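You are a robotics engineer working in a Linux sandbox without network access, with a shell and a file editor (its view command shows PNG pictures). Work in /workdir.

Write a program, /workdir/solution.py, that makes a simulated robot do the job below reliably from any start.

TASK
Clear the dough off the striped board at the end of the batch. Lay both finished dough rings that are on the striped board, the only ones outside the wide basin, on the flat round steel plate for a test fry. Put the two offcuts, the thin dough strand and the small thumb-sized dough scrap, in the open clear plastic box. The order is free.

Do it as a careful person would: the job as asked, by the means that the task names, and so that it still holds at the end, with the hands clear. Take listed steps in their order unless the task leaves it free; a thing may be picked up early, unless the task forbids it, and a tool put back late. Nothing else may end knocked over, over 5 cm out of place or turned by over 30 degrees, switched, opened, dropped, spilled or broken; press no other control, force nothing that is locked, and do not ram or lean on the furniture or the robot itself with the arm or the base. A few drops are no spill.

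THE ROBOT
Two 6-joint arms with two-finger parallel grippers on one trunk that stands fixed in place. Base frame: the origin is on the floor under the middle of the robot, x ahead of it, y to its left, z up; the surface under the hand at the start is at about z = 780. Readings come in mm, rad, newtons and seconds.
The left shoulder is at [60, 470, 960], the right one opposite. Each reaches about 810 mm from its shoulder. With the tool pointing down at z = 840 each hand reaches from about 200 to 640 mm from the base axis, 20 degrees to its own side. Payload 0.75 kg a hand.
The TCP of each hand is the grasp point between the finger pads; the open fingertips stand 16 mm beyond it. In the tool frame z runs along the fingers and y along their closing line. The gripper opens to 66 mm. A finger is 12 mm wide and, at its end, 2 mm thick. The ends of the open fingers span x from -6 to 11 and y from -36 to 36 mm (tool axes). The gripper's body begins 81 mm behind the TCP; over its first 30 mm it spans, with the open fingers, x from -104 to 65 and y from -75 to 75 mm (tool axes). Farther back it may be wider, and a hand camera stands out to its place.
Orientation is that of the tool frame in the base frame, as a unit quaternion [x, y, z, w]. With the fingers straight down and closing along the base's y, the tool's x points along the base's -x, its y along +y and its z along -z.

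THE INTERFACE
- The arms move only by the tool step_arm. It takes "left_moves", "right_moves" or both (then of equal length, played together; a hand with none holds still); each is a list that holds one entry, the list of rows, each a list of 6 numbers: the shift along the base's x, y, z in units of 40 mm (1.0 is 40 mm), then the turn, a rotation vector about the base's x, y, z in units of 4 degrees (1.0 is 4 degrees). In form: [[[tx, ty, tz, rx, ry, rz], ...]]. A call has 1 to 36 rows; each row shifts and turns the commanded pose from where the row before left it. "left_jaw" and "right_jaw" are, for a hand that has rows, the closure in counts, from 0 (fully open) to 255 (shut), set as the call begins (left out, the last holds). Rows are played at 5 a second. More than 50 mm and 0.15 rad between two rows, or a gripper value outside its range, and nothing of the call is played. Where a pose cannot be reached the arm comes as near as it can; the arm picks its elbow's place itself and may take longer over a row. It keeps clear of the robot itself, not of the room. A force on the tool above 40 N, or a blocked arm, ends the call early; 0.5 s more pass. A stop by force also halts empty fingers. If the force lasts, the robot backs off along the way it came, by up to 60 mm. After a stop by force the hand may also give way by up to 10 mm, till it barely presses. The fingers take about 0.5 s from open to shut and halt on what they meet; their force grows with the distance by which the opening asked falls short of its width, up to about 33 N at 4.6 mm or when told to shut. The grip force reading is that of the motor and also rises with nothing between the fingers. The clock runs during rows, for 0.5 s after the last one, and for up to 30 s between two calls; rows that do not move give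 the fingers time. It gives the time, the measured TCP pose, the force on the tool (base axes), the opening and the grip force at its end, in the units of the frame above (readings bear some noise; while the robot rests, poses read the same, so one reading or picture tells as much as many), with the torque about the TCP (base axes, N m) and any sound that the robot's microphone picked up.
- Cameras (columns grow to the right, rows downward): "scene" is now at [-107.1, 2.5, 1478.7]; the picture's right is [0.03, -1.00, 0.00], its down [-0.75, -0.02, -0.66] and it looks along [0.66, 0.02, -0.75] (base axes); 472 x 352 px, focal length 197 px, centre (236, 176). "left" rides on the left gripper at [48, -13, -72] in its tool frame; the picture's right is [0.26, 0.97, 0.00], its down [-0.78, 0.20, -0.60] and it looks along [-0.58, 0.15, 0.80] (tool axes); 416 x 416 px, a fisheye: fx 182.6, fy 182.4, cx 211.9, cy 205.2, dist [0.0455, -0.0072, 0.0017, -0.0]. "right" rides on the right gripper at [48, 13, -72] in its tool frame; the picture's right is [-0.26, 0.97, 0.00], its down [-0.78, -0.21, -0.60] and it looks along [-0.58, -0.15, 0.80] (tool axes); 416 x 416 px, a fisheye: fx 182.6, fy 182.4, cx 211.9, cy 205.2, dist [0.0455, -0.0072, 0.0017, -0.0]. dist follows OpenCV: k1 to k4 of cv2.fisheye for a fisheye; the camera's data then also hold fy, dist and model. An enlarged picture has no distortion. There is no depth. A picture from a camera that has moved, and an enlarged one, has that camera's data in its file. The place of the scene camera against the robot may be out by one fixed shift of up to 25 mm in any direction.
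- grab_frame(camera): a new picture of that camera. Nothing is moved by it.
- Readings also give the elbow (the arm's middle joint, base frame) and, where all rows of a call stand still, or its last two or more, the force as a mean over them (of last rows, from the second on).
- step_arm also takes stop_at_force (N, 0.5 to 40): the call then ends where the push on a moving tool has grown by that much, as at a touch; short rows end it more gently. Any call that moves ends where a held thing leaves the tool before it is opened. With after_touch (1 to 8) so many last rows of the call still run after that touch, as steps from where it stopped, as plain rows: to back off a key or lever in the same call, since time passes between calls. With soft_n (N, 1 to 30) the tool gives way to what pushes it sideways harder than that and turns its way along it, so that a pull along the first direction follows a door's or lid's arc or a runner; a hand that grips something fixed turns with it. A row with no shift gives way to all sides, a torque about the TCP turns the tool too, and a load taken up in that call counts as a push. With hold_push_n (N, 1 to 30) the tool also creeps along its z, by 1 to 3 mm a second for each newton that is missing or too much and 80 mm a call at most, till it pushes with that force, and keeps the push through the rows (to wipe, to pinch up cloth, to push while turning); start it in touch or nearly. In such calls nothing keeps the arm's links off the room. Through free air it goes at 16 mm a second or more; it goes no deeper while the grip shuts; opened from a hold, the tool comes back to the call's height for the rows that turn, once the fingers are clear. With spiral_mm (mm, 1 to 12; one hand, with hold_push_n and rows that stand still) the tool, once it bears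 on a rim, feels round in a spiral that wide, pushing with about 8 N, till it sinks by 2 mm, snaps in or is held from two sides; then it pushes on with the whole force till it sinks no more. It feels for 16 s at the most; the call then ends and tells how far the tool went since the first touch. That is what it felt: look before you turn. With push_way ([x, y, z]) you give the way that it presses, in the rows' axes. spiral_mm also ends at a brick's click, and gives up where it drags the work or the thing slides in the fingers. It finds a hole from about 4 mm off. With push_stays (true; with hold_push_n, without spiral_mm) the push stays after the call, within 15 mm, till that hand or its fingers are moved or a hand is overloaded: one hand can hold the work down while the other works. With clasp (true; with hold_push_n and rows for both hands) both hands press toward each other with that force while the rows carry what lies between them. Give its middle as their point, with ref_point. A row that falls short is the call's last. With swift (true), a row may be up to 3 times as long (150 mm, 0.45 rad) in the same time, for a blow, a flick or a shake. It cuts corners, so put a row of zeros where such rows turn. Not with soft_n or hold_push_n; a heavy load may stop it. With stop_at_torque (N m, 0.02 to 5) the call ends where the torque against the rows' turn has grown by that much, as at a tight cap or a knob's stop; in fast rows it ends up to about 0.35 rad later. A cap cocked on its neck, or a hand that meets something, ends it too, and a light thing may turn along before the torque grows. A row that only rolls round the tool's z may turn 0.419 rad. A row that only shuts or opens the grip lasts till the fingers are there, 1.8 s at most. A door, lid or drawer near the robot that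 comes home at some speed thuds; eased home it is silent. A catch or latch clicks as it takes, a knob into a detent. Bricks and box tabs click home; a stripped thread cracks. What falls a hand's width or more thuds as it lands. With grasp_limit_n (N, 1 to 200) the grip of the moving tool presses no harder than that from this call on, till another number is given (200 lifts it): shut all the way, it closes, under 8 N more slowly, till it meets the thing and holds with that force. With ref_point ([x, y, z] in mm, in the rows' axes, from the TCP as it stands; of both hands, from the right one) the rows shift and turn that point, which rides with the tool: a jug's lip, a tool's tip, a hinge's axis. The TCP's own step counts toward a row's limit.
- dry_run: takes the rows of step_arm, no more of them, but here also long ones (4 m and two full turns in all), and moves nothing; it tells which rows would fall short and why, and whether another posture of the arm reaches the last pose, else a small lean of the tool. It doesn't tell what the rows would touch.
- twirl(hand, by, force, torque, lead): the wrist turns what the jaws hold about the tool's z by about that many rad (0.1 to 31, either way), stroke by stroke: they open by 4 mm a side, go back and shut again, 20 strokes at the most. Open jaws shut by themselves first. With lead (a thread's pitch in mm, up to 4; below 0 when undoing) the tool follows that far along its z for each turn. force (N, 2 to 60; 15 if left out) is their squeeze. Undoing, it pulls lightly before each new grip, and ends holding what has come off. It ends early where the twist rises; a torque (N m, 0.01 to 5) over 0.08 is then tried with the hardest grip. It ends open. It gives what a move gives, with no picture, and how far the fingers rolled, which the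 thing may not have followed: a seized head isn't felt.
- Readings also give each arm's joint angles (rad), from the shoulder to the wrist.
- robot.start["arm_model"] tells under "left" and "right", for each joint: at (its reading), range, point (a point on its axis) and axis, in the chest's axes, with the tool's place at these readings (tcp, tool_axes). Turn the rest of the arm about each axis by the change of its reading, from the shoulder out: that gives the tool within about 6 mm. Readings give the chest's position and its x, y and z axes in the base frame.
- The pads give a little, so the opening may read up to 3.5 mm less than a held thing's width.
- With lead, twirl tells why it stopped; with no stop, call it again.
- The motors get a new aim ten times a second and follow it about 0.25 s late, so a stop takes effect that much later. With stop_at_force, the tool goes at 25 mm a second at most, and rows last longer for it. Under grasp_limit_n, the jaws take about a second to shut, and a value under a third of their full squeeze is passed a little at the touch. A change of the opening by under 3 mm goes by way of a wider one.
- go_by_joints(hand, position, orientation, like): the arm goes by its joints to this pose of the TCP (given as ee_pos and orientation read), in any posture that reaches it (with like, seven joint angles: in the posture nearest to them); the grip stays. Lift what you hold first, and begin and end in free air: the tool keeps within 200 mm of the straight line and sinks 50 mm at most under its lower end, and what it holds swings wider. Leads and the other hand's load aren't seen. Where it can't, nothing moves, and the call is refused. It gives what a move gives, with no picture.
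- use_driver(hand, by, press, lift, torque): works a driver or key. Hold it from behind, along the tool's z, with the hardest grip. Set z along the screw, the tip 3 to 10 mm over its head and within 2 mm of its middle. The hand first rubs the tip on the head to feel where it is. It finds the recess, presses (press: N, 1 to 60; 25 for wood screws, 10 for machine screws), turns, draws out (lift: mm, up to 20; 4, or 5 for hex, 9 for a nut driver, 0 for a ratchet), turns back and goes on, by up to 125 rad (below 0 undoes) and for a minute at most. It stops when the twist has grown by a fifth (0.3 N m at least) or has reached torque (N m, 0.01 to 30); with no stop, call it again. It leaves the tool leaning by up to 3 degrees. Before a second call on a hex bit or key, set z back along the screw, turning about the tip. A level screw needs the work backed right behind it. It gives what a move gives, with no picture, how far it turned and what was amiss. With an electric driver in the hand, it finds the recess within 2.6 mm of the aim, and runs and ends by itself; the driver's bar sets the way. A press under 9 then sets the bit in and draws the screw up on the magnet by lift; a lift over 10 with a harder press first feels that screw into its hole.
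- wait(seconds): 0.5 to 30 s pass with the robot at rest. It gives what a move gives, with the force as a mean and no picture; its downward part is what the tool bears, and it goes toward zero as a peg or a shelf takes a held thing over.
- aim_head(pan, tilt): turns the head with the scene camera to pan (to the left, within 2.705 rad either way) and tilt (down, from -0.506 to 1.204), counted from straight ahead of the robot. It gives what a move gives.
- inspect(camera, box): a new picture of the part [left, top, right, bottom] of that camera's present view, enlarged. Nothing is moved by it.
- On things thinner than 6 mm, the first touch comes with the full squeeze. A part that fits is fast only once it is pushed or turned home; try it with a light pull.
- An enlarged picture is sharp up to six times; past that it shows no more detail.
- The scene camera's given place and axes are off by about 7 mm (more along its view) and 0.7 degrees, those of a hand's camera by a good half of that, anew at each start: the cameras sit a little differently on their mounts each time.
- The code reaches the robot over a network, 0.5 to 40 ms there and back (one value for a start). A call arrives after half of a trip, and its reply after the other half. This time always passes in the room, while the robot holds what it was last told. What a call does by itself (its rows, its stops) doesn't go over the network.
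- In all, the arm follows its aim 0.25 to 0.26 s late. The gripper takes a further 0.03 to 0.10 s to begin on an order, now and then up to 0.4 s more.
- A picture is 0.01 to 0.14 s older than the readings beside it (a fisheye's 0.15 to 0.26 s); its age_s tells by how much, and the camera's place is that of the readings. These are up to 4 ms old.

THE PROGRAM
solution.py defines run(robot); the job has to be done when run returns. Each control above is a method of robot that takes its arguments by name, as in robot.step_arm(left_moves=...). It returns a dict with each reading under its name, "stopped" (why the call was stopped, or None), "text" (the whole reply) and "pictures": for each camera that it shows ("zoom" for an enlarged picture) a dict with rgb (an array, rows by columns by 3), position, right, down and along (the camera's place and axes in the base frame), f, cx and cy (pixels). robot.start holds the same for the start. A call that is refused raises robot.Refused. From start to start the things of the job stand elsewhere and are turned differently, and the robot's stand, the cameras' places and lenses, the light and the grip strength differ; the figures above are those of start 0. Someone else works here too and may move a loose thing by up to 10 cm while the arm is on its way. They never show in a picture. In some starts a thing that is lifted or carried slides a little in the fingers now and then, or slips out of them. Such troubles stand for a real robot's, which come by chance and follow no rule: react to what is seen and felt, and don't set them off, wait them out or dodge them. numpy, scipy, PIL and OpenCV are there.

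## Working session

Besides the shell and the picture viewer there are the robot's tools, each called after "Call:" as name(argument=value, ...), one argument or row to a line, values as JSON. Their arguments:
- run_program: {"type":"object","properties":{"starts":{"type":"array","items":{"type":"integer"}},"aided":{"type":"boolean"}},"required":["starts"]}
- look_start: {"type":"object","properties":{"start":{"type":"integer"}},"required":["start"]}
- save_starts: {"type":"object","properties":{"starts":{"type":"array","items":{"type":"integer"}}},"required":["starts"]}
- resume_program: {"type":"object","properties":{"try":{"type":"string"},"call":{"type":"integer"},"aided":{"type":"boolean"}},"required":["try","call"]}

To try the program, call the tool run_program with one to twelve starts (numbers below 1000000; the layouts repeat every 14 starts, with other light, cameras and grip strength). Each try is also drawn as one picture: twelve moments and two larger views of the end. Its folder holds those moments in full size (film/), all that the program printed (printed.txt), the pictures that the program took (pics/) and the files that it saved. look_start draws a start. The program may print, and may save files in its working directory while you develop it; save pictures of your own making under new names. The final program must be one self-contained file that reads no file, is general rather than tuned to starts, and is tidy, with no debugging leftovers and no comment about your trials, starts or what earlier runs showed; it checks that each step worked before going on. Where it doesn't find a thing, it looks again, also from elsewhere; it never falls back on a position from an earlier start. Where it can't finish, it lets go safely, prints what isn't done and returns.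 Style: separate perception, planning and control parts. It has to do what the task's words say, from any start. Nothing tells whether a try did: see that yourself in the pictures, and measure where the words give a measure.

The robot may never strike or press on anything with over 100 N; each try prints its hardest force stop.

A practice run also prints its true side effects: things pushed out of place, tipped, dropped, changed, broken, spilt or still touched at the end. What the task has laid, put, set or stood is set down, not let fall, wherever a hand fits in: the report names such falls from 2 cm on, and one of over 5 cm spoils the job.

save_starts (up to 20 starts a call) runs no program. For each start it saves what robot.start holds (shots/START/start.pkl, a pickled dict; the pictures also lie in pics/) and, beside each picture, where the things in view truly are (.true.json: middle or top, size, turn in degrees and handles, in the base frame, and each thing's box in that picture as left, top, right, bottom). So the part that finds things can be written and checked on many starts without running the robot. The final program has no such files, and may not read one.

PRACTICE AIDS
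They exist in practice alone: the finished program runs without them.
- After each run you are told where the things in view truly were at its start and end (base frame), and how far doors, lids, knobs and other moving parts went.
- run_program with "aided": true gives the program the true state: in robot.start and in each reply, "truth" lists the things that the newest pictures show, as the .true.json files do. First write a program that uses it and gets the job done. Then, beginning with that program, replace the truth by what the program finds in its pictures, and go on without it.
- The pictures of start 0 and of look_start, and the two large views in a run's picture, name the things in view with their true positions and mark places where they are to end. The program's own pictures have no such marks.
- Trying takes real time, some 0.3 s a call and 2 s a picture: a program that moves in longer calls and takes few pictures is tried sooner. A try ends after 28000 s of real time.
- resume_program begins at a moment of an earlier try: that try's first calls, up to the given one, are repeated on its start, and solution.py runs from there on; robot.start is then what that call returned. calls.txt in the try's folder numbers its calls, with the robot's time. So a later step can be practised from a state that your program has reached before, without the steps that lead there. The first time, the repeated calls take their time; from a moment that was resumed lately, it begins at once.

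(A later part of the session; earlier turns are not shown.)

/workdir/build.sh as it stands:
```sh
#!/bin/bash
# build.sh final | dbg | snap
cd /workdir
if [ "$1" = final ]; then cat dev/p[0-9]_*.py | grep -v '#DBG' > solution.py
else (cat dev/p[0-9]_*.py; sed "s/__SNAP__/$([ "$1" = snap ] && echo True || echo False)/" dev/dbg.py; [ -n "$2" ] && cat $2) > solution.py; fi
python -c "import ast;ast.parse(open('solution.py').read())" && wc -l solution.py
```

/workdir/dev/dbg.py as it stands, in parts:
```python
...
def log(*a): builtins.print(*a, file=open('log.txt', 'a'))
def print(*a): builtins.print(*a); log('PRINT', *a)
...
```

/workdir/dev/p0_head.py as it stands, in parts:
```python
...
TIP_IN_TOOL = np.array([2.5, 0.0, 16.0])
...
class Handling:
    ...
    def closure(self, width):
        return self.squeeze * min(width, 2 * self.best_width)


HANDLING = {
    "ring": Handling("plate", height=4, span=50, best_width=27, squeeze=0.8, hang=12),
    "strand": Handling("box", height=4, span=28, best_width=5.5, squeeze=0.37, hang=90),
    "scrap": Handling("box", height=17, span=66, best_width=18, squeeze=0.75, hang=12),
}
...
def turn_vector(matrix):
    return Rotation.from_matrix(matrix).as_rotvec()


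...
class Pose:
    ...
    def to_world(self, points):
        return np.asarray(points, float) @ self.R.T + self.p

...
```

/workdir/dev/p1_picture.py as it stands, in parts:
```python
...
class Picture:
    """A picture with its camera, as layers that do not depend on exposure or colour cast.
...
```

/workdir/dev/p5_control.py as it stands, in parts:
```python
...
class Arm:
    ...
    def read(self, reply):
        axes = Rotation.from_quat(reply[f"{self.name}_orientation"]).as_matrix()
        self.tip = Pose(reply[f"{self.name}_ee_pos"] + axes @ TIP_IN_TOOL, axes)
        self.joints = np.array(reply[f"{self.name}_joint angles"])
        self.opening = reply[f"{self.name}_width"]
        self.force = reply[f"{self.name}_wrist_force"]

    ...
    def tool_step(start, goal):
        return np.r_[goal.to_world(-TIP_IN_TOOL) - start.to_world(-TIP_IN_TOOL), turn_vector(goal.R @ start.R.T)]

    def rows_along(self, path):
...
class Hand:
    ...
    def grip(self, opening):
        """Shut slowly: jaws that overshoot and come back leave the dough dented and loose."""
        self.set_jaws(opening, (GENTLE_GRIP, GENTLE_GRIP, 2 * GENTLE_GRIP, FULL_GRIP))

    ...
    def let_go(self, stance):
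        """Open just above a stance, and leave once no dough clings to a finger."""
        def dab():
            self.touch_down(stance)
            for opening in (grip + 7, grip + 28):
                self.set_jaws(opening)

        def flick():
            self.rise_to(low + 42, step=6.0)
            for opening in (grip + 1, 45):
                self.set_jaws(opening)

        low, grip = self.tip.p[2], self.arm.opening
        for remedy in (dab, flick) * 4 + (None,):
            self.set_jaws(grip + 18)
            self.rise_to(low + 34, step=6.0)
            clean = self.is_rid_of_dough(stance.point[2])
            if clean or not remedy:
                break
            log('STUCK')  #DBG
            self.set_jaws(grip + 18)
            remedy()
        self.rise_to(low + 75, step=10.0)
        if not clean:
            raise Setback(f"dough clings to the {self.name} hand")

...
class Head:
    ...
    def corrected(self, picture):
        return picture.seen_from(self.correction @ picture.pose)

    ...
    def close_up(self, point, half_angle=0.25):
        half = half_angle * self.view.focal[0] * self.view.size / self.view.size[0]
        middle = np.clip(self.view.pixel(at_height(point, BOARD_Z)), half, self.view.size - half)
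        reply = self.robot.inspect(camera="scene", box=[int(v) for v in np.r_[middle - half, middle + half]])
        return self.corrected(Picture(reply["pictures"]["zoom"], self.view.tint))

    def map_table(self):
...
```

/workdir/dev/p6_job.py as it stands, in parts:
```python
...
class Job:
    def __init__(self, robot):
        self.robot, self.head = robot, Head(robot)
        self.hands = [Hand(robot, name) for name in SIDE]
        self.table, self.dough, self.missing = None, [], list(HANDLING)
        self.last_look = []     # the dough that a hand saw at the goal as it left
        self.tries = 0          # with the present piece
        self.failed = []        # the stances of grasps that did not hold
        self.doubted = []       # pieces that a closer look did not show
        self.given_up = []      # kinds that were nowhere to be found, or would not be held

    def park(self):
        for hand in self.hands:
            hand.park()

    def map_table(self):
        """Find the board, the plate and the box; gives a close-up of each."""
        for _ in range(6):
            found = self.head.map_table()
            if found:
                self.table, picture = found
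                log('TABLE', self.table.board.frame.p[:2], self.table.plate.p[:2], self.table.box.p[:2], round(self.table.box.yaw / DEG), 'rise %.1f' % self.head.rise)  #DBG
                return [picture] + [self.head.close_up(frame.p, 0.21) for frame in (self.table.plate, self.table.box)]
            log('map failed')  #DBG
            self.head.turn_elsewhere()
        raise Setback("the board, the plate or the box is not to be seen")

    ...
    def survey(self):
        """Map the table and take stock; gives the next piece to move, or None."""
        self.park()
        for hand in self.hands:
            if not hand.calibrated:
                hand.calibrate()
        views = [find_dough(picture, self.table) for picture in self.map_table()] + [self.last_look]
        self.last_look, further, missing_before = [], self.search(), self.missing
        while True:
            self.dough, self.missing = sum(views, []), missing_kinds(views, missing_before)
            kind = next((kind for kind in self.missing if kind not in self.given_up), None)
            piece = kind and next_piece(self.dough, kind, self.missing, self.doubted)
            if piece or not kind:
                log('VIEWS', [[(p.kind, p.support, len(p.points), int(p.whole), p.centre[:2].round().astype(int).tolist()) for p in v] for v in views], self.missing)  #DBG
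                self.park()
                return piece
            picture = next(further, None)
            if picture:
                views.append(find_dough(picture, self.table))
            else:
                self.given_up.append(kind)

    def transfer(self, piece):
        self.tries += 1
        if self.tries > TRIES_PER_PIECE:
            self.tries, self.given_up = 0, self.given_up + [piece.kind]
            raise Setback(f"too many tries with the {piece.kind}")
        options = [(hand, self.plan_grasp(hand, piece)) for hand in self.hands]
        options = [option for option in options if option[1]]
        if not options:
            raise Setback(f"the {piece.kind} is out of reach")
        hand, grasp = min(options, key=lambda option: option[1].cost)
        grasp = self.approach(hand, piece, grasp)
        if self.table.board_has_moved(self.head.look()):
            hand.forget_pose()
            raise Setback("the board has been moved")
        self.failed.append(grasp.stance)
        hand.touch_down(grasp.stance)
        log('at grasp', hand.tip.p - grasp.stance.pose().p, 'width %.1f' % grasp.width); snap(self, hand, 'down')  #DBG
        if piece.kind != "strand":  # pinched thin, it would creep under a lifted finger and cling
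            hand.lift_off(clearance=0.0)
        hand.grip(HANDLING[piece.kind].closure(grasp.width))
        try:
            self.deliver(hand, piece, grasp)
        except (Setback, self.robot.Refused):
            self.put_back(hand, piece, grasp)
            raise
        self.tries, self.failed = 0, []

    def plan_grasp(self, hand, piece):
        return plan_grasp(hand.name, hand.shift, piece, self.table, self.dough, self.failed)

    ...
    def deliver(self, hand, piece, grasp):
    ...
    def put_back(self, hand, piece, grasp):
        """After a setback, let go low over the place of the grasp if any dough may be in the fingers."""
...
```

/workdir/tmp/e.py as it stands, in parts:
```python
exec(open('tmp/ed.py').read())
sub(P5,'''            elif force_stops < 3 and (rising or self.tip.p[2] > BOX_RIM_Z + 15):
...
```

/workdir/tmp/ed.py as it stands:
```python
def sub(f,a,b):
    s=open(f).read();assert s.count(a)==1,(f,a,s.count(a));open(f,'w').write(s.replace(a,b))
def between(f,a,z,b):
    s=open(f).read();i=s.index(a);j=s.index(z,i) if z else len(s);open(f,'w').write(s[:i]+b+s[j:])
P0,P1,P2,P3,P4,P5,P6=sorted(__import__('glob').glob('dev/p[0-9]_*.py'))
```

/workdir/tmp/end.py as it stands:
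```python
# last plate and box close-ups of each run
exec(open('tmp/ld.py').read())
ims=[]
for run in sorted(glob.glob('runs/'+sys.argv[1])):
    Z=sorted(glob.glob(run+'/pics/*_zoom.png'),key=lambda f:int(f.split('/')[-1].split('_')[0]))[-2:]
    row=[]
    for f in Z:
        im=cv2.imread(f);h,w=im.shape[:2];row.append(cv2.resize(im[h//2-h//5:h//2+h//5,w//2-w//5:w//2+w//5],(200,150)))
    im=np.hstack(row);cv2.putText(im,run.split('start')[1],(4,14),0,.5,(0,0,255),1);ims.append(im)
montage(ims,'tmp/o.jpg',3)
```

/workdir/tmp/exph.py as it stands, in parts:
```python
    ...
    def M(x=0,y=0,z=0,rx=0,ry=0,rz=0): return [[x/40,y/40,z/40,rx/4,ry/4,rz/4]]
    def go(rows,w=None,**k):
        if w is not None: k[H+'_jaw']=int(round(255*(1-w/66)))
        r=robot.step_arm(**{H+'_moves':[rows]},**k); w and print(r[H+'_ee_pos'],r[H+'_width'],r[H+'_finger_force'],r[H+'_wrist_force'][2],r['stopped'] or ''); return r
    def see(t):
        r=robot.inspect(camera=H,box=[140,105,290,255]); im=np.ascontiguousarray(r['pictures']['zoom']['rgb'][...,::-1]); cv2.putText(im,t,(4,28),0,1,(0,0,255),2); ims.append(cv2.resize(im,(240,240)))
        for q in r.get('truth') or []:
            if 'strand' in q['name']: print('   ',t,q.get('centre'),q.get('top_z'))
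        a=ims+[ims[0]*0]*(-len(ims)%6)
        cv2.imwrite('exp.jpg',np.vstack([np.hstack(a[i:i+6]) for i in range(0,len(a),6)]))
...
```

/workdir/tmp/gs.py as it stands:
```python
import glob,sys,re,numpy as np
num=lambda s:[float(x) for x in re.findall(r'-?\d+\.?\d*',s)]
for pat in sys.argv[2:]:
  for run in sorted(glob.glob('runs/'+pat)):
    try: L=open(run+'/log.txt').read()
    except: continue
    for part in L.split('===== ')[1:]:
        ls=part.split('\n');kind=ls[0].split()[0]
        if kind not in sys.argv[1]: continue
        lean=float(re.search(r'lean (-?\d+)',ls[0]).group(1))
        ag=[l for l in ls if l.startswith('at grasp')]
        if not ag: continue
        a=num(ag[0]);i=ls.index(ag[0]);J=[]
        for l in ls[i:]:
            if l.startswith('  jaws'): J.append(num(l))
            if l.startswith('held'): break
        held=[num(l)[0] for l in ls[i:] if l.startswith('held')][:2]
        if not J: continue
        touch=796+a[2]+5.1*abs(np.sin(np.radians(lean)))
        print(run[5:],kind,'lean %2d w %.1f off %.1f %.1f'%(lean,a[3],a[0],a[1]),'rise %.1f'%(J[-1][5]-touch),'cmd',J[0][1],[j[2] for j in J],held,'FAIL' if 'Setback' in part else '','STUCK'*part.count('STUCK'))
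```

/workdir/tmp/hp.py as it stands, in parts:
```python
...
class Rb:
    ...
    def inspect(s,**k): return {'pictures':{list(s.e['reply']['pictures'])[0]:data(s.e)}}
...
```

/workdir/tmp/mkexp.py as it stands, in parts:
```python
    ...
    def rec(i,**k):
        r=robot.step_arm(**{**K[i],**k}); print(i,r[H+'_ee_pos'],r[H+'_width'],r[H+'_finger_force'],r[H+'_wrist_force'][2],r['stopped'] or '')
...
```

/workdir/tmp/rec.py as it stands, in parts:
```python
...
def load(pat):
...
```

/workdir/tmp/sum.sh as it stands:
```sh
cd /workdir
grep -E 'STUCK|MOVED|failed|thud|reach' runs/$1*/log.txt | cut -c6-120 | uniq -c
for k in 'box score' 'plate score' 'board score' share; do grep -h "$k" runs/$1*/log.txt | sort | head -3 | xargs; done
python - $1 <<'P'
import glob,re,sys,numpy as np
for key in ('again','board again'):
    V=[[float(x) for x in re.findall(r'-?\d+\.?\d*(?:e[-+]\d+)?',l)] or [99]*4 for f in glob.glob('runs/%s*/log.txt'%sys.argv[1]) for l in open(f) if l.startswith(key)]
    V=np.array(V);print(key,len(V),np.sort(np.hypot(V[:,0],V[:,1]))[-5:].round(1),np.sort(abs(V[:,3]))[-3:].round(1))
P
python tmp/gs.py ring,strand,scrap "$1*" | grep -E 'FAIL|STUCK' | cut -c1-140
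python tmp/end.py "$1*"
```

```bash
cd /workdir && python - <<'E'
exec(open('tmp/ed.py').read())
sub(P5,'''        return np.r_[goal.to_world(-TIP_IN_TOOL) - start.to_world(-TIP_IN_TOOL), turn_vector(goal.R @ start.R.T)]
''','''        shift = goal.to_world(-TIP_IN_TOOL) - start.to_world(-TIP_IN_TOOL)
        return np.r_[shift, turn_vector(goal.R @ start.R.T)]
''')
sub(P5,'''        reply = self.robot.inspect(camera="scene", box=[int(v) for v in np.r_[middle - half, middle + half]])
        return self.corrected(Picture(reply["pictures"]["zoom"], self.view.tint))
''','''        box = [int(edge) for edge in np.r_[middle - half, middle + half]]
        data = self.robot.inspect(camera="scene", box=box)["pictures"]["zoom"]
        return self.corrected(Picture(data, self.view.tint))
''')
sub(P5,'''            log('STUCK')  #DBG
''','''            log('STUCK')  #DBG
            print(f"Freeing dough that clings to the {self.name} hand.")
''')
sub(P6,'''                return [picture] + [self.head.close_up(frame.p, 0.21) for frame in (self.table.plate, self.table.box)]
''','''                goals = (self.table.plate, self.table.box)
                return [picture] + [self.head.close_up(goal.p, 0.21) for goal in goals]
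''')
sub(P6,'''        self.last_look = []     # the dough that a hand saw at the goal as it left
''','''        self.in_hand = None     # the hand, piece and grasp of a transfer under way
        self.last_look = []     # the dough that a hand saw at the goal as it left
''')
between(P6,"        hand.grip(HANDLING[piece.kind].closure(grasp.width))","    def plan_grasp(self",'''        self.in_hand = hand, piece, grasp
        hand.grip(HANDLING[piece.kind].closure(grasp.width))
        self.deliver(hand, piece, grasp)
        self.in_hand, self.tries, self.failed = None, 0, []

''')
sub(P6,'''        """Map the table and take stock; gives the next piece to move, or None."""
        self.park()
''','''        """With empty hands, map the table and take stock; gives the next piece to move, or None."""
        if self.in_hand:
            self.put_back(*self.in_hand)
            self.in_hand = None
        self.park()
''')
E
./build.sh dbg
```

```text
1535 solution.py
```

Call:
run_program(
  starts=[1005,1006,1007,1008,1009,1010,1011,1012,1013],
)

```text
start 1005: the program ran to its end; ended at 252 s after 223 calls; force stops 0; side effects: none; picture: runs/053_start1005/film.png
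truly, at the start (base frame, mm): steel plate top [400.0, 170.0, 784.0], turned -90.0 degrees; dough ring middle [480.0, 10.0, 798.0]; dough strand middle [541.0, -140.0, 798.0]; food box middle [319.0, -33.0, 810.0], turned -174.0 degrees; dough scrap middle [498.0, -221.0, 804.0]; steel plate middle [400.0, 170.0, 792.0], turned -90.0 degrees; pail lid middle [601.0, 419.0, 1048.0], turned -90.0 degrees; pail handle middle [536.0, 502.0, 982.0], turned to -0.0 degrees (shut 0.0, open 200.0); white pail middle [601.0, 419.0, 916.0], turned -90.0 degrees; striped board middle [540.0, -107.0, 788.0], turned -90.0 degrees
truly, at the end (base frame, mm): dough ring middle [390.0, 143.0, 786.0]; steel plate top [400.0, 170.0, 784.0], turned -90.0 degrees; dough ring middle [397.0, 202.0, 786.0]; dough strand middle [298.0, -42.0, 788.0]; food box middle [319.0, -33.0, 810.0], turned -174.0 degrees; dough scrap middle [340.0, -35.0, 793.0]; pail lid middle [601.0, 419.0, 1048.0], turned -90.0 degrees; steel plate middle [400.0, 170.0, 792.0], turned -90.0 degrees; bottle cap middle [340.0, 700.0, 1028.0], turned -90.0 degrees; white pail middle [601.0, 419.0, 916.0], turned -90.0 degrees; lid middle [400.0, -570.0, 798.0], turned -90.0 degrees; green water bottle middle [340.0, 700.0, 907.0], turned -90.0 degrees
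truly, parts that move: pail handle turns from 0 (shut) to 200 (open) degrees: -0 at the start, -0 to -0 on the way, -0 at the end; hanging ring turns from -1 (shut) to 100 (open) degrees: -0.4 at the start, -0.4 to -0.4 on the way, -0.4 at the end
Setback: the scrap is not in the fingers

start 1006: the program ran to its end; ended at 217 s after 189 calls; force stops 0; side effects: none; picture: runs/053_start1006/film.png
truly, at the start (base frame, mm): dough ring middle [510.0, 60.0, 798.0]; steel plate top [350.0, 220.0, 784.0], turned -90.0 degrees; dough ring middle [430.0, 60.0, 798.0]; dough strand middle [491.0, -90.0, 798.0]; food box middle [297.0, -184.0, 810.0], turned -67.0 degrees; dough scrap middle [448.0, -171.0, 804.0]; steel plate middle [350.0, 220.0, 792.0], turned -90.0 degrees; striped board middle [490.0, -57.0, 788.0], turned -90.0 degrees; pail lid middle [551.0, 469.0, 1048.0], turned -90.0 degrees; white pail middle [551.0, 469.0, 916.0], turned -90.0 degrees; pail handle middle [486.0, 552.0, 982.0], turned to -0.0 degrees (shut 0.0, open 200.0)
truly, at the end (base frame, mm): dough ring middle [324.0, 227.0, 786.0]; steel plate top [349.0, 221.0, 784.0], turned -90.0 degrees; dough ring middle [379.0, 216.0, 786.0]; dough strand middle [303.0, -204.0, 787.0]; food box middle [297.0, -184.0, 810.0], turned -67.0 degrees; dough scrap middle [292.0, -166.0, 793.0]; pail lid middle [551.0, 469.0, 1048.0], turned -90.0 degrees; pail handle middle [486.0, 552.0, 982.0], turned to -0.0 degrees (shut 0.0, open 200.0); steel plate middle [349.0, 221.0, 792.0], turned -90.0 degrees; lid middle [350.0, -520.0, 798.0], turned -90.0 degrees; white pail middle [551.0, 469.0, 916.0], turned -90.0 degrees; bottle cap middle [290.0, 750.0,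 1028.0], turned -90.0 degrees; hanging ring middle [487.0, 105.0, 785.0], turned to -0.4 degrees (shut -1.0, open 100.0)
truly, parts that move: pail handle turns from 0 (shut) to 200 (open) degrees: -0 at the start, -0 to -0 on the way, -0 at the end; hanging ring turns from -1 (shut) to 100 (open) degrees: -0.4 at the start, -0.4 to -0.4 on the way, -0.4 at the end

start 1007: the program ran to its end; ended at 221 s after 191 calls; force stops 0; side effects: none; picture: runs/053_start1007/film.png
truly, at the start (base frame, mm): steel plate top [400.0, 170.0, 784.0], turned -90.0 degrees; dough ring middle [480.0, 10.0, 798.0]; dough strand middle [541.0, -140.0, 798.0]; food box middle [319.0, -135.0, 810.0], turned -143.0 degrees; dough scrap middle [498.0, -221.0, 804.0]; steel plate middle [400.0, 170.0, 792.0], turned -90.0 degrees; pail lid middle [600.0, 420.0, 1048.0], turned -90.0 degrees; white pail middle [600.0, 420.0, 916.0], turned -90.0 degrees; pail handle middle [536.0, 502.0, 982.0], turned to -0.0 degrees (shut 0.0, open 200.0); striped board middle [540.0, -107.0, 788.0], turned -90.0 degrees
truly, at the end (base frame, mm): dough ring middle [373.0, 178.0, 786.0]; steel plate top [400.0, 170.0, 784.0], turned -90.0 degrees; dough ring middle [423.0, 167.0, 786.0]; dough strand middle [320.0, -131.0, 787.0]; food box middle [319.0, -135.0, 810.0], turned -143.0 degrees; dough scrap middle [306.0, -142.0, 793.0]; pail lid middle [600.0, 420.0, 1048.0], turned -90.0 degrees; steel plate middle [400.0, 170.0, 792.0], turned -90.0 degrees; bottle cap middle [340.0, 700.0, 1028.0], turned -90.0 degrees; lid middle [400.0, -570.0, 798.0], turned -90.0 degrees; white pail middle [600.0, 420.0, 916.0], turned -90.0 degrees
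truly, parts that move: pail handle turns from 0 (shut) to 200 (open) degrees: -0 at the start, -0 to -0 on the way, -0 at the end; hanging ring turns from -1 (shut) to 100 (open) degrees: -0.4 at the start, -0.4 to -0.4 on the way, -0.4 at the end

start 1008: the program ran to its end; ended at 232 s after 205 calls; force stops 0; side effects: none; picture: runs/053_start1008/film.png
truly, at the start (base frame, mm): steel plate top [400.0, 120.0, 784.0], turned -90.0 degrees; dough strand middle [541.0, -190.0, 798.0]; food box middle [318.0, -309.0, 810.0], turned 50.0 degrees; dough scrap middle [498.0, -271.0, 804.0]; steel plate middle [400.0, 120.0, 792.0], turned -90.0 degrees; striped board middle [540.0, -157.0, 788.0], turned -90.0 degrees; pail lid middle [601.0, 369.0, 1048.0], turned -90.0 degrees; white pail middle [601.0, 369.0, 916.0], turned -90.0 degrees
truly, at the end (base frame, mm): steel plate top [399.0, 118.0, 784.0], turned -90.0 degrees; dough strand middle [295.0, -329.0, 787.0]; food box middle [318.0, -309.0, 810.0], turned 50.0 degrees; dough scrap middle [332.0, -300.0, 792.0]; pail handle middle [536.0, 452.0, 982.0], turned to -0.0 degrees (shut 0.0, open 200.0); pail lid middle [601.0, 369.0, 1048.0], turned -90.0 degrees; bottle cap middle [340.0, 650.0, 1028.0], turned -90.0 degrees; white pail middle [601.0, 369.0, 916.0], turned -90.0 degrees; steel plate middle [399.0, 118.0, 792.0], turned -90.0 degrees; green water bottle middle [340.0, 650.0, 907.0], turned -90.0 degrees; striped board middle [540.0, -156.0, 788.0], turned -90.0 degrees; lid middle [400.0, -620.0, 798.0], turned -90.0 degrees
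truly, parts that move: pail handle turns from 0 (shut) to 200 (open) degrees: -0 at the start, -0 to -0 on the way, -0 at the end; hanging ring turns from -1 (shut) to 100 (open) degrees: -0.4 at the start, -0.4 to -0.4 on the way, -0.4 at the end
Freeing dough that clings to the right hand.

start 1009: the program ran to its end; ended at 211 s after 189 calls; force stops 0; side effects: none; picture: runs/053_start1009/film.png
truly, at the start (base frame, mm): steel plate top [350.0, 220.0, 784.0], turned -90.0 degrees; dough ring middle [430.0, 60.0, 798.0]; dough strand middle [491.0, -90.0, 798.0]; food box middle [279.0, -181.0, 810.0], turned -13.0 degrees; dough scrap middle [448.0, -171.0, 804.0]; steel plate middle [350.0, 220.0, 792.0], turned -90.0 degrees; pail lid middle [550.0, 470.0, 1048.0], turned -90.0 degrees; white pail middle [550.0, 470.0, 916.0], turned -90.0 degrees; striped board middle [490.0, -57.0, 788.0], turned -90.0 degrees; pail handle middle [486.0, 552.0, 982.0], turned to -0.0 degrees (shut 0.0, open 200.0); small steel dish middle [724.0, 350.0, 869.0], turned -90.0 degrees; small steel tin lid middle [723.0, 355.0, 846.0], turned -90.0 degrees; small steel tin middle [723.0, 355.0, 815.0], turned -90.0 degrees
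truly, at the end (base frame, mm): dough ring middle [326.0, 227.0, 786.0]; steel plate top [348.0, 221.0, 784.0], turned -90.0 degrees; dough ring middle [382.0, 210.0, 786.0]; dough strand middle [296.0, -183.0, 787.0]; food box middle [279.0, -181.0, 810.0], turned -13.0 degrees; dough scrap middle [266.0, -170.0, 793.0]; pail lid middle [550.0, 470.0, 1048.0], turned -90.0 degrees; pail handle middle [486.0, 552.0, 982.0], turned to -0.0 degrees (shut 0.0, open 200.0); steel plate middle [348.0, 221.0, 792.0], turned -90.0 degrees; lid middle [350.0, -520.0, 798.0], turned -90.0 degrees; white pail middle [550.0, 470.0, 916.0], turned -90.0 degrees; bottle cap middle [290.0, 750.0, 1028.0], turned -90.0 degrees; hanging ring middle [487.0, 105.0, 785.0], turned to -0.4 degrees (shut -1.0, open 100.0)
truly, parts that move: pail handle turns from 0 (shut) to 200 (open) degrees: -0 at the start, -0 to -0 on the way, -0 at the end; hanging ring turns from -1 (shut) to 100 (open) degrees: -0.4 at the start, -0.4 to -0.4 on the way, -0.4 at the end

start 1010: the program ran to its end; ended at 224 s after 197 calls; force stops 0; side effects: none; picture: runs/053_start1010/film.png
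truly, at the start (base frame, mm): steel plate top [400.0, 120.0, 784.0], turned -90.0 degrees; dough ring middle [480.0, -40.0, 798.0]; dough strand middle [541.0, -190.0, 798.0]; food box middle [327.0, -130.0, 810.0], turned -96.0 degrees; dough scrap middle [498.0, -271.0, 804.0]; steel plate middle [400.0, 120.0, 792.0], turned -90.0 degrees; pail lid middle [600.0, 370.0, 1048.0], turned -90.0 degrees; pail handle middle [536.0, 452.0, 982.0], turned to -0.0 degrees (shut 0.0, open 200.0); white pail middle [600.0, 370.0, 916.0], turned -90.0 degrees; striped board middle [540.0, -157.0, 788.0], turned -90.0 degrees
truly, at the end (base frame, mm): steel plate top [400.0, 119.0, 784.0], turned -90.0 degrees; dough strand middle [321.0, -154.0, 787.0]; food box middle [327.0, -130.0, 810.0], turned -96.0 degrees; dough scrap middle [334.0, -119.0, 792.0]; pail handle middle [536.0, 452.0, 982.0], turned to -0.0 degrees (shut 0.0, open 200.0); pail lid middle [600.0, 370.0, 1048.0], turned -90.0 degrees; bottle cap middle [340.0, 650.0, 1028.0], turned -90.0 degrees; white pail middle [600.0, 370.0, 916.0], turned -90.0 degrees; steel plate middle [400.0, 119.0, 792.0], turned -90.0 degrees; green water bottle middle [340.0, 650.0, 907.0], turned -90.0 degrees; striped board middle [540.0, -157.0, 788.0], turned -90.0 degrees; lid middle [400.0, -620.0, 798.0], turned -90.0 degrees
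truly, parts that move: pail handle turns from 0 (shut) to 200 (open) degrees: -0 at the start, -0 to -0 on the way, -0 at the end; hanging ring turns from -1 (shut) to 100 (open) degrees: -0.4 at the start, -0.4 to -0.4 on the way, -0.4 at the end

start 1011: the program ran to its end; ended at 215 s after 195 calls; force stops 0; side effects: none; picture: runs/053_start1011/film.png
truly, at the start (base frame, mm): steel plate top [350.0, 220.0, 784.0], turned -90.0 degrees; dough ring middle [430.0, 60.0, 798.0]; dough strand middle [491.0, -90.0, 798.0]; food box middle [287.0, -195.0, 810.0], turned -104.0 degrees; dough scrap middle [448.0, -171.0, 804.0]; striped board middle [490.0, -57.0, 788.0], turned -90.0 degrees; steel plate middle [350.0, 220.0, 792.0], turned -90.0 degrees; pail lid middle [551.0, 469.0, 1048.0], turned -90.0 degrees; white pail middle [551.0, 469.0, 916.0], turned -90.0 degrees; pail handle middle [486.0, 552.0, 982.0], turned to -0.0 degrees (shut 0.0, open 200.0)
truly, at the end (base frame, mm): dough ring middle [323.0, 224.0, 786.0]; steel plate top [350.0, 220.0, 784.0], turned -90.0 degrees; dough ring middle [380.0, 217.0, 786.0]; dough strand middle [280.0, -183.0, 787.0]; food box middle [287.0, -195.0, 810.0], turned -104.0 degrees; dough scrap middle [285.0, -211.0, 793.0]; pail lid middle [551.0, 469.0, 1048.0], turned -90.0 degrees; pail handle middle [486.0, 552.0, 982.0], turned to -0.0 degrees (shut 0.0, open 200.0); steel plate middle [350.0, 220.0, 792.0], turned -90.0 degrees; lid middle [350.0, -520.0, 798.0], turned -90.0 degrees; white pail middle [551.0, 469.0, 916.0], turned -90.0 degrees; hanging ring middle [487.0, 105.0, 785.0], turned to -0.4 degrees (shut -1.0, open 100.0)
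truly, parts that move: pail handle turns from 0 (shut) to 200 (open) degrees: -0 at the start, -0 to -0 on the way, -0 at the end; hanging ring turns from -1 (shut) to 100 (open) degrees: -0.4 at the start, -0.4 to -0.4 on the way, -0.4 at the end
Freeing dough that clings to the right hand.

start 1012: the program ran to its end; ended at 250 s after 230 calls; force stops 0; side effects: none; picture: runs/053_start1012/film.png
truly, at the start (base frame, mm): steel plate top [350.0, 220.0, 784.0], turned -90.0 degrees; dough ring middle [430.0, 60.0, 798.0]; dough strand middle [491.0, -90.0, 798.0]; food box middle [264.0, -160.0, 810.0], turned 109.0 degrees; dough scrap middle [448.0, -171.0, 804.0]; steel plate middle [350.0, 220.0, 792.0], turned -90.0 degrees; pail lid middle [551.0, 469.0, 1048.0], turned -90.0 degrees; striped board middle [490.0, -57.0, 788.0], turned -90.0 degrees; white pail middle [551.0, 469.0, 916.0], turned -90.0 degrees; pail handle middle [486.0, 552.0, 982.0], turned to -0.0 degrees (shut 0.0, open 200.0); small steel dish middle [724.0, 350.0, 869.0], turned -90.0 degrees; small steel tin lid middle [723.0, 354.0, 846.0], turned -90.0 degrees
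truly, at the end (base frame, mm): dough ring middle [324.0, 228.0, 786.0]; steel plate top [350.0, 220.0, 784.0], turned -90.0 degrees; dough ring middle [383.0, 220.0, 787.0]; dough strand middle [257.0, -152.0, 787.0]; food box middle [264.0, -160.0, 810.0], turned 109.0 degrees; dough scrap middle [265.0, -175.0, 794.0]; pail lid middle [551.0, 469.0, 1048.0], turned -90.0 degrees; pail handle middle [486.0, 552.0, 982.0], turned to -0.0 degrees (shut 0.0, open 200.0); steel plate middle [350.0, 220.0, 792.0], turned -90.0 degrees; lid middle [350.0, -520.0, 798.0], turned -90.0 degrees; white pail middle [551.0, 469.0, 916.0], turned -90.0 degrees; hanging ring middle [487.0, 105.0, 785.0], turned to -0.4 degrees (shut -1.0, open 100.0)
truly, parts that move: pail handle turns from 0 (shut) to 200 (open) degrees: -0 at the start, -0 to -0 on the way, -0 at the end; hanging ring turns from -1 (shut) to 100 (open) degrees: -0.4 at the start, -0.4 to -0.4 on the way, -0.4 at the end
Freeing dough that clings to the right hand.
Setback: the scrap is not in the fingers

start 1013: the program ran to its end; ended at 264 s after 221 calls; force stops 0; side effects: none; picture: runs/053_start1013/film.png
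truly, at the start (base frame, mm): dough ring middle [560.0, 60.0, 798.0]; steel plate top [400.0, 220.0, 784.0], turned -90.0 degrees; dough ring middle [480.0, 60.0, 798.0]; dough strand middle [541.0, -90.0, 798.0]; food box middle [362.0, -204.0, 810.0], turned -89.0 degrees; dough scrap middle [498.0, -171.0, 804.0]; steel plate middle [400.0, 220.0, 792.0], turned -90.0 degrees; striped board middle [540.0, -57.0, 788.0], turned -90.0 degrees; pail lid middle [600.0, 470.0, 1048.0], turned -90.0 degrees
truly, at the end (base frame, mm): dough ring middle [378.0, 227.0, 786.0]; steel plate top [400.0, 220.0, 784.0], turned -90.0 degrees; dough ring middle [429.0, 204.0, 786.0]; dough strand middle [363.0, -202.0, 787.0]; food box middle [362.0, -204.0, 810.0], turned -89.0 degrees; dough scrap middle [362.0, -197.0, 794.0]; steel plate middle [400.0, 220.0, 792.0], turned -90.0 degrees; pail lid middle [600.0, 470.0, 1048.0], turned -90.0 degrees; lid middle [400.0, -520.0, 798.0], turned -90.0 degrees; white pail middle [600.0, 470.0, 916.0], turned -90.0 degrees; bottle cap middle [340.0, 750.0, 1028.0], turned -90.0 degrees
truly, parts that move: pail handle turns from 0 (shut) to 200 (open) degrees: -0 at the start, -0 to -0 on the way, -0 at the end; hanging ring turns from -1 (shut) to 100 (open) degrees: -0.4 at the start, -0.4 to -0.4 on the way, -0.4 at the end
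Setback: the strand is not in the fingers
```

```bash
cd /workdir && bash tmp/sum.sh 053; python tmp/gs.py scrap "053*" | cut -c1-125; grep -h "===== scrap" runs/053*/log.txt
```

```text
      1 053_start1008/log.txt:STUCK
      1 053_start1011/log.txt:STUCK
      1 053_start1012/log.txt:STUCK
box score 0.74 box score 0.75 box score 0.76
plate score 0.63 plate score 0.63 plate score 0.65
board score 0.83 board score 0.84 board score 0.84
share 0.78 158 share 0.78 165 share 0.81 226
again 90 [4.1 4.6 4.8 5.1 5.1] [3.1 6.4 6.7]
board again 39 [ 5.8  8.   8.6 10.1 17.8] [2.8 5.3 9.3]
053_start1005 scrap lean  0 w 22.3 off -0.0 0.4 rise 0.2 cmd 16.7 [16.2] [20.25, 0.0] FAIL 
053_start1008 strand lean  3 w 5.3 off -0.3 -0.6 rise 0.1 cmd 2.0 [1.4] [111.0, 117.25]  STUCK
053_start1011 strand lean  8 w 5.7 off 0.2 0.5 rise -0.0 cmd 2.1 [1.4] [71.75, 76.5]  STUCK
053_start1012 strand lean 18 w 5.4 off -0.2 -0.2 rise -0.6 cmd 2.0 [2.0] [87.0, 57.75]  STUCK
053_start1012 scrap lean  0 w 21.0 off 0.4 0.3 rise 0.0 cmd 15.8 [15.0] [14.75, 0.0] FAIL 
053_start1013 strand lean 27 w 7.0 off 1.4 0.2 rise -0.2 cmd 2.6 [1.9] [0.0] FAIL 
053_start1005 scrap lean  0 w 22.3 off -0.0 0.4 rise 0.2 cmd 16.7 [16.2] [20.25, 0.0] FAIL 
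053_start1005 scrap lean  0 w 29.9 off 1.1 -0.5 rise -0.2 cmd 22.4 [22.6] [348.5, 335.0]  
053_start1006 scrap lean  0 w 21.2 off 0.4 -1.7 rise 0.0 cmd 15.9 [16.0] [330.75, 317.0]  
053_start1007 scrap lean  0 w 21.6 off 0.5 -0.8 rise -0.1 cmd 16.2 [16.6] [345.25, 331.0]  
053_start1008 scrap lean  0 w 28.4 off -0.4 0.0 rise 0.1 cmd 21.3 [21.6] [287.75, 283.5]  
053_start1009 scrap lean  0 w 21.1 off -0.6 -0.7 rise 0.1 cmd 15.8 [18.2, 15.4] [297.75, 316.5]  
053_start1010 scrap lean  0 w 28.0 off -1.9 0.3 rise 0.1 cmd 21.0 [20.8] [317.25, 308.0]  
053_start1011 scrap lean  0 w 21.1 off 0.7 0.2 rise 0.0 cmd 15.8 [15.5] [355.0, 369.5]  
053_start1012 scrap lean  0 w 21.0 off 0.4 0.3 rise 0.0 cmd 15.8 [15.0] [14.75, 0.0] FAIL 
053_start1012 scrap lean  0 w 28.1 off 1.2 0.2 rise -0.1 cmd 21.1 [21.1] [261.0, 240.75]  
053_start1013 scrap lean  0 w 23.0 off -1.0 -0.5 rise -0.2 cmd 17.2 [17.3] [289.5, 309.75]  
===== scrap right [ 506.4 -226.2  796. ] yaw 59 lean 0 w 28.4
===== scrap right [ 509.8 -223.   796. ] yaw -31 lean 0 w 29.5
===== scrap right [ 462.1 -166.6  796. ] yaw 57 lean 0 w 27.6
===== scrap right [ 484.4 -217.8  796. ] yaw 61 lean 0 w 29.1
===== scrap right [ 490.4 -269.4  796. ] yaw -25 lean 0 w 27.7
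===== scrap right [ 438.1 -180.1  796. ] yaw 57 lean 0 w 28.2
===== scrap right [ 517.9 -270.1  796. ] yaw -26 lean 0 w 27.9
===== scrap right [ 431.1 -165.4  796. ] yaw 59 lean 0 w 27.4
===== scrap right [ 461.9 -161.6  796. ] yaw 57 lean 0 w 27.2
===== scrap right [ 465.1 -159.8  796. ] yaw 28 lean 0 w 29.7
===== scrap right [ 506.3 -159.7  796. ] yaw 55 lean 0 w 28.6
```

View /workdir/tmp/o.jpg

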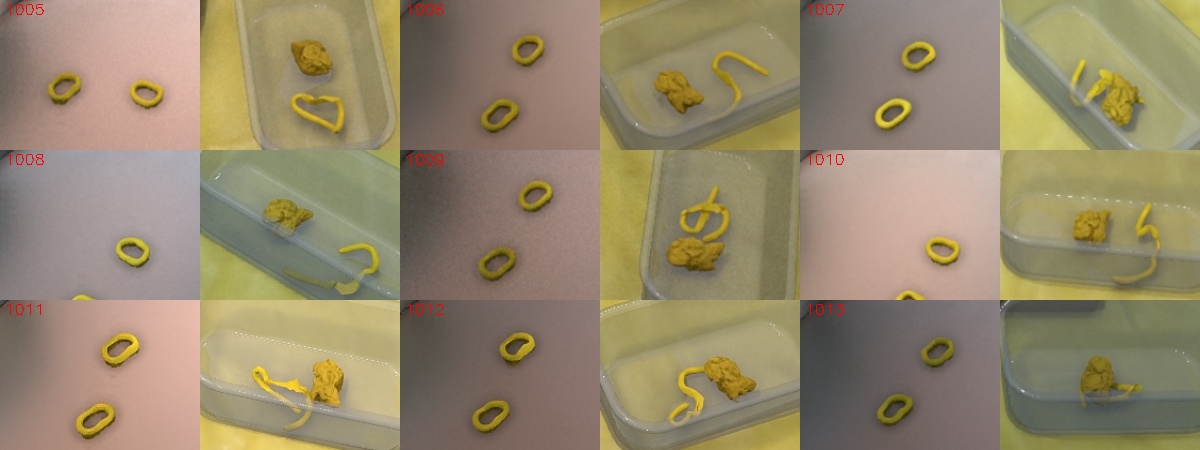

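```bash
cd /workdir && for r in 033_start310 043_start6; do echo "## $r"; grep -n -A8 "def set_jaws" runs/$r/solution.py | grep -v DBG; grep -n -A3 "def grip(" runs/$r/solution.py; grep -n -B4 -A3 "hand.grip(\|hand.set_jaws(" runs/$r/solution.py | grep -v DBG | head -24; grep -n -A5 "def carry(" runs/$r/solution.py; done; python - <<'E'
import glob
for run in ['053_start1005','053_start1012','053_start1006','053_start1011','043_start312']:
    part=[p for p in open(f'/workdir/runs/{run}/log.txt').read().split('===== ') if p.startswith('scrap')][0].split('\n')
    i=[k for k,l in enumerate(part) if l.startswith('at grasp')][0]
    print(run);print('\n'.join(l[:130] for l in part[i:i+8] if 'pic' not in l))
E
```

```text
## 033_start310
1012:    def set_jaws(self, opening, forces=(FULL_GRIP,) * 3):
1013-        for force in forces:
1014-            self.arm.play([STILL] * 4, opening, grasp_limit_n=force)
1016-            if abs(self.arm.opening - opening) < 1:
1017-                break
1018-
1019-    def grip(self, opening):
1020-        """Shut slowly: jaws that overshoot and come back leave the dough dented and loose."""
1019:    def grip(self, opening):
1020-        """Shut slowly: jaws that overshoot and come back leave the dough dented and loose."""
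1021-        self.set_jaws(opening, (GENTLE_GRIP, GENTLE_GRIP, 2 * GENTLE_GRIP, FULL_GRIP))
1022-
1266-        self.failed.append(grasp.stance)
1267-        hand.touch_down(grasp.stance)
1269-        hand.lift_off(clearance=0.0)
1270:        hand.grip(HANDLING[piece.kind].closure(grasp.width))
1271-        try:
1272-            self.deliver(hand, piece, grasp)
1273-        except (Setback, self.robot.Refused):
1325:    def carry(self, hand, piece, stance):
1326-        """Lift the piece and bring it above a stance."""
1327-        above = stance.at(carrying_height(hand.tip.p, stance.point, self.table, piece.kind))
1328-        hand.rise_to(above.p[2], step=10.0)
1329-        snap(None, hand, 'carry')  #DBG
1330-        if hand.holds_dough():
## 043_start6
1056:    def set_jaws(self, opening, forces=(FULL_GRIP,) * 3):
1057-        for force in forces:
1058-            self.arm.play([STILL] * 4, opening, grasp_limit_n=force)
1060-            if abs(self.arm.opening - opening) < 1:
1061-                break
1062-
1063-    def grip(self, opening):
1064-        """Shut slowly: jaws that overshoot and come back leave the dough dented and loose."""
1063:    def grip(self, opening):
1064-        """Shut slowly: jaws that overshoot and come back leave the dough dented and loose."""
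1065-        self.set_jaws(opening, (GENTLE_GRIP, GENTLE_GRIP, 2 * GENTLE_GRIP, FULL_GRIP))
1066-
1323-        hand.touch_down(grasp.stance)
1325-        if piece.kind != "strand":  # pinched thin, it would creep under a lifted finger and cling
1326-            hand.lift_off(clearance=0.0)
1327:        hand.grip(HANDLING[piece.kind].closure(grasp.width))
1328-        try:
1329-            self.deliver(hand, piece, grasp)
1330-        except (Setback, self.robot.Refused):
1388:    def carry(self, hand, piece, stance):
1389-        """Lift the piece and bring it above a stance."""
1390-        above = stance.at(carrying_height(hand.tip.p, stance.point, self.table, piece.kind))
1391-        hand.rise_to(above.p[2], step=10.0)
1392-        snap(None, hand, 'carry')  #DBG
1393-        if hand.holds_dough():
053_start1005
at grasp [-0.   0.4 -0.2] width 22.3
  mv r 1 [ 497.7 -210.8  796.9] err [-0.3  0.  -0.7] [ 0.  -0.  -0.1] sl [0.8 0.4] F [-4.0, -2.1, 1.7] w 39.0
  lift 0.1
  jaws 7 16.7 16.2 [ 506.3 -227.2  796. ] [-9.9, -6.9, 1.4]
  mv r 7 [ 496.2 -212.6  865.3] err [4.9 3.  1.2] [ 0.3 -0.5 -0.1] sl [-1.1 -0.5] F [-1.6, -0.8, -8.9] w 17.1
held area 20.25
  mv r 21 [335.3 -23.8 865.3] err [-1.  -0.9 -1.2] [ 0.2  0.8 -0.1] sl [ 1.1 -0.5] F [-10.3, -18.8, -2.2] w 17.1
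053_start1012
at grasp [0.4 0.3 1.8] width 21.0
  mv r 1 [ 447.4 -167.7  796.7] err [-0.2  0.1 -0.7] [-0.  0. -0.] sl [0.8 0.4] F [-0.8, -1.4, 2.3] w 38.2
  lift 0.1
ODD 178 ['stopped in row 2 (right hand): the held thing left the tool; the commanded pose is now the measured one']
  jaws 7 15.8 15.0 [ 462.5 -161.1  797.8] [-1.2, -1.1, 0.0]
  mv r 7 [ 446.5 -168.   863.1] err [1.8 1.4 2.4] [ 0.1 -0.2  0. ] sl [-1.1 -0.5] F [0.3, 0.7, -9.0] w 15.9
held area 14.75
053_start1006
at grasp [ 0.4 -1.7  0.7] width 21.2
  mv r 1 [ 445.5 -170.6  798. ] err [-0.1  0.  -0.7] [-0.   0.  -0.2] sl [0.8 0.4] F [-5.4, -3.8, 2.0] w 38.4
  lift 0.1
  jaws 7 15.9 16.0 [ 463.2 -168.2  796.7] [-6.5, -4.1, 0.7]
  mv r 7 [ 444.9 -170.7  865.5] err [3.3 2.4 1.7] [ 0.3  0.  -0.4] sl [-1.1 -0.5] F [-2.3, -1.5, -8.7] w 15.8
held area 330.75
  mv r 14 [ 289.5 -168.5  865.5] err [ 0.2 -0.6  5.7] [-1.3 -1.4  0.4] sl [-1.1  0.5] F [9.6, 11.2, -2.1] w 15.8
053_start1011
at grasp [0.7 0.2 1.2] width 21.1
  mv r 1 [ 448.  -169.2  796.8] err [-0.3 -0.2 -0.7] [ 0.  -0.  -0.2] sl [0.8 0.4] F [-1.4, -1.5, 3.7] w 37.8
  lift 0.1
  jaws 7 15.8 15.5 [ 431.1 -165.2  797.2] [5.1, 5.3, 4.2]
  mv r 7 [ 446.1 -169.3  863.9] err [ 3.1  0.9 -1.1] [-0.2  0.1  0.5] sl [-1.1 -0.5] F [-1.6, -1.9, -10.0] w 15.5
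held area 355.0
  mv r 15 [ 284.9 -211.   863.9] err [ 0.3 -0.1  6.8] [-3.4 -0.9  0.1] sl [-1.1  0.5] F [12.4, 13.0, -3.0] w 15.1
043_start312
at grasp [-0.  -0.6  0.7] width 22.1
  mv r 1 [ 447.1 -168.6  796.6] err [-0.2 -0.  -0.7] [-0.1 -0.1 -0.2] sl [0.8 0.4] F [-0.7, -1.9, 2.4] w 38.6
  lift 0.1
ODD 165 ['stopped in row 3 (right hand): the held thing left the tool; the commanded pose is now the measured one']
  jaws 7 16.6 15.9 [ 440.2 -176.2  796.5] [-1.2, -0.9, 1.0]
  mv r 7 [ 443.6 -166.6  864.1] err [2.2 2.  2.2] [ 0.3 -0.4  0. ] sl [-1.1 -0.5] F [2.8, 3.4, -7.9] w 16.5
held area 319.75
```

```bash
cd /workdir && cat > tmp/ff.py <<'E'
import glob,pickle,sys
for run in sorted(glob.glob('runs/05[123]_*')+glob.glob('runs/043_*')):
    R=pickle.load(open(run+'/rec.pkl','rb'))
    for part in open(run+'/log.txt').read().split('===== ')[1:]:
        ls=part.split('\n');kind,h=ls[0].split()[:2]
        if kind!=sys.argv[1] or 'at grasp' not in part: continue
        i=[int(l.split()[1]) for l in ls if l.startswith('  pic') and 'hold' in l][0]
        j=i-1
        while 'grasp_limit_n' not in R[j]['kw']: j-=1
        while 'grasp_limit_n' in R[j-1]['kw']: j-=1
        print(run[5:],'FAIL' if 'Setback' in part else 'ok  ',' | '.join('%.1fs %.1f %.1fN%s'%(R[k]['reply']['time_s']-R[k-1]['reply']['time_s'],R[k]['reply'][h+'_width'],R[k]['reply'][h+'_finger_force'],'*' if R[k]['reply']['stopped'] else '') for k in range(j,i)),'cmd %.1f'%(66*(1-R[j]['kw'][h+'_jaw']/255)))
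E
python tmp/ff.py scrap
```

```text
043_start218 ok   3.3s 17.4 1.2N | 2.1s 17.4 1.0N cmd 17.1
043_start311 ok   3.4s 16.2 1.0N | 2.1s 16.2 0.4N cmd 16.0
043_start312 ok   2.6s 15.9 2.6N* | 2.2s 16.5 0.7N cmd 16.6
043_start313 ok   2.9s 17.3 1.6N | 2.2s 17.1 1.1N cmd 17.6
043_start316 ok   2.5s 19.2 0.4N* | 1.8s 15.8 0.6N | 2.2s 15.8 0.1N cmd 15.8
043_start459 ok   3.4s 18.6 0.3N | 2.1s 18.4 1.0N cmd 18.4
043_start497 ok   2.9s 15.5 1.6N | 2.2s 15.4 0.9N cmd 15.8
043_start6 ok   3.0s 16.5 1.2N | 2.1s 16.3 0.8N cmd 16.3
051_start1000 ok   2.8s 15.4 1.6N | 2.1s 15.4 0.8N cmd 15.5
051_start1001 ok   2.8s 16.3 0.9N | 2.1s 16.3 0.4N cmd 16.6
051_start1002 ok   3.4s 17.7 0.1N | 1.8s 19.4 0.0N | 1.3s 15.8 0.6N | 2.1s 15.8 0.4N cmd 16.0
051_start1003 ok   2.4s 18.2 0.1N* | 1.3s 15.5 0.4N | 2.2s 15.3 1.4N cmd 15.5
051_start1004 ok   3.4s 15.3 0.5N | 2.1s 15.3 0.2N cmd 15.5
051_start312 FAIL 2.6s 20.0 0.0N* | 1.4s 16.5 0.0N | 2.1s 16.5 0.1N cmd 16.6
051_start312 FAIL 3.3s 15.1 0.1N | 2.1s 15.1 0.0N cmd 15.0
051_start312 ok   2.8s 16.2 1.0N | 2.1s 15.9 0.2N cmd 16.0
052_start0 ok   3.3s 20.4 3.3N | 1.0s 20.1 1.2N* cmd 20.2
052_start11 FAIL 2.9s 17.8 0.0N | 2.2s 17.8 0.0N cmd 17.6
052_start11 FAIL 3.5s 19.0 0.8N | 2.2s 19.0 0.1N cmd 19.2
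052_start11 ok   3.3s 21.8 0.5N | 2.2s 21.8 0.3N cmd 22.0
052_start2 ok   2.9s 21.1 2.6N | 1.3s 20.8 2.4N | 1.1s 20.3 0.8N* cmd 20.2
053_start1005 FAIL 3.6s 16.2 1.9N | 2.1s 17.1 0.1N cmd 16.8
053_start1005 ok   3.6s 22.6 0.7N | 2.1s 22.4 0.9N cmd 22.5
053_start1006 ok   2.9s 16.0 1.2N | 2.2s 15.8 0.4N cmd 16.0
053_start1007 ok   2.9s 16.6 1.8N | 2.2s 16.2 1.2N cmd 16.3
053_start1008 ok   3.6s 21.6 0.2N | 2.2s 21.6 0.5N cmd 21.2
053_start1009 ok   2.7s 18.2 0.5N* | 1.3s 15.4 1.3N | 2.2s 15.4 1.0N cmd 15.8
053_start1010 ok   3.7s 20.8 0.2N | 2.1s 21.3 0.3N cmd 21.0
053_start1011 ok   2.7s 15.5 1.8N | 2.1s 15.5 0.6N cmd 15.8
053_start1012 FAIL 2.4s 15.0 2.5N* | 2.1s 15.9 0.0N cmd 15.8
053_start1012 ok   2.6s 21.1 0.1N | 2.1s 21.1 0.4N cmd 21.2
053_start1013 ok   3.7s 17.3 0.3N | 2.1s 17.3 0.0N cmd 17.3
```

```bash
cd /workdir && cat tmp/mkexp.py; cat tmp/exph.py; for s in 1005 1012; do grep -n "grasp_limit_n.: 7\|grasp_limit_n=7" runs/053_start$s/calls.txt | cut -c1-40 | tail -3; done; sed -n 170,173p runs/053_start1005/calls.txt | cut -c1-200; grep -l '_jaw.: 255\|jaw=255' runs/*/calls.txt | xargs
```

```text
# mkexp.py RUN HAND  < body ; K[i] = kwargs of recorded call i
import sys,pickle,glob
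R=pickle.load(open(sorted(glob.glob('runs/'+sys.argv[1]))[-1]+'/rec.pkl','rb'))
K={i:e['kw'] for i,e in enumerate(R) if e['name']=='step_arm' and int(sys.argv[3])<=i<int(sys.argv[3])+12}
s=open('tmp/exph.py').read().replace("H='right'","H=%r"%sys.argv[2]).replace("'right_ee_pos'","H+'_ee_pos'").replace("'right_wrist_force'","H+'_wrist_force'")
s+='''    K=%r
    def rec(i,**k):
        r=robot.step_arm(**{**K[i],**k}); print(i,r[H+'_ee_pos'],r[H+'_width'],r[H+'_finger_force'],r[H+'_wrist_force'][2],r['stopped'] or '')
'''%K+''.join('    '+l for l in sys.stdin)
open('solution.py','w').write(s)
import numpy as np, cv2
def run(robot):
    S=[0.]*6; ims=[]; H='right'
    def M(x=0,y=0,z=0,rx=0,ry=0,rz=0): return [[x/40,y/40,z/40,rx/4,ry/4,rz/4]]
    def go(rows,w=None,**k):
        if w is not None: k[H+'_jaw']=int(round(255*(1-w/66)))
        r=robot.step_arm(**{H+'_moves':[rows]},**k); w and print(r[H+'_ee_pos'],r[H+'_width'],r[H+'_finger_force'],r[H+'_wrist_force'][2],r['stopped'] or ''); return r
    def see(t):
        r=robot.inspect(camera=H,box=[140,105,290,255]); im=np.ascontiguousarray(r['pictures']['zoom']['rgb'][...,::-1]); cv2.putText(im,t,(4,28),0,1,(0,0,255),2); ims.append(cv2.resize(im,(240,240)))
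        for q in r.get('truth') or []:
            if 'strand' in q['name']: print('   ',t,q.get('centre'),q.get('top_z'))
        a=ims+[ims[0]*0]*(-len(ims)%6)
        cv2.imwrite('exp.jpg',np.vstack([np.hstack(a[i:i+6]) for i in range(0,len(a),6)]))
    def to(z,f=10):
        r=go([S])
        for _ in range(8):
            d=z-r['right_ee_pos'][2]
            if abs(d)<1 or d<0 and r['right_wrist_force'][2]>f: break
            n=int(abs(d)/8)+1; r=go(M(z=d/n)*n+[S])
        print('at',r['right_ee_pos'],r['right_wrist_force'][2])
170 191.2 s step_arm
171 193.3 s step_arm
172 193.3 s inspect
173 198.3 s step_arm
```

```bash
cd /workdir && grep -h "grasp_limit" runs/00*/solution.py runs/01[0-5]*/solution.py | sort | uniq -c | sort -rn | cut -c1-170 | head -12; python - <<'E'
import pickle
for s in ('053_start1005','053_start1012','052_start11','051_start312'):
    R=pickle.load(open(f'runs/{s}/rec.pkl','rb'));print(s,[i for i,e in enumerate(R) if e['kw'].get('grasp_limit_n')==7])
E
python tmp/mkexp.py 053_start1005 right 170 <<'E'
see('before')
go([S]*4,0.01,grasp_limit_n=1); see('1N')
for k in range(3): r=go([S]*4); print(r['time_s'],r['right_width'],r['right_finger_force'])
r=go(M(z=10)*3+[S]*3); print(r['right_width'],r['right_finger_force'],r['stopped']); see('up')
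r=robot.wait(seconds=15); print(r['right_width'],r['right_finger_force']); see('15s')
go(M(z=-7)*4+[S]*2); go([S]*4,36,grasp_limit_n=200); see('open'); go(M(z=7)*5+[S]); see('left')
E
```

```text
      1         a.go(a.cp,jaw=255,hold=8,grasp_limit_n=[4,4,4,12][n],tag='close');tr(a.pic('closed',[140,105,290,255]))
      1         a.go(a.cp,jaw=255,hold=8,grasp_limit_n=[3,12,5,4][n],tag='close');tr(a.pic('closed',[140,105,290,255]))
053_start1005 [36, 82, 128, 170, 199]
053_start1012 [36, 81, 125, 178, 206]
052_start11 [34, 87, 88, 118, 152, 201, 246, 277, 307]
051_start312 [34, 79, 127, 128, 171, 172, 201, 229]
```

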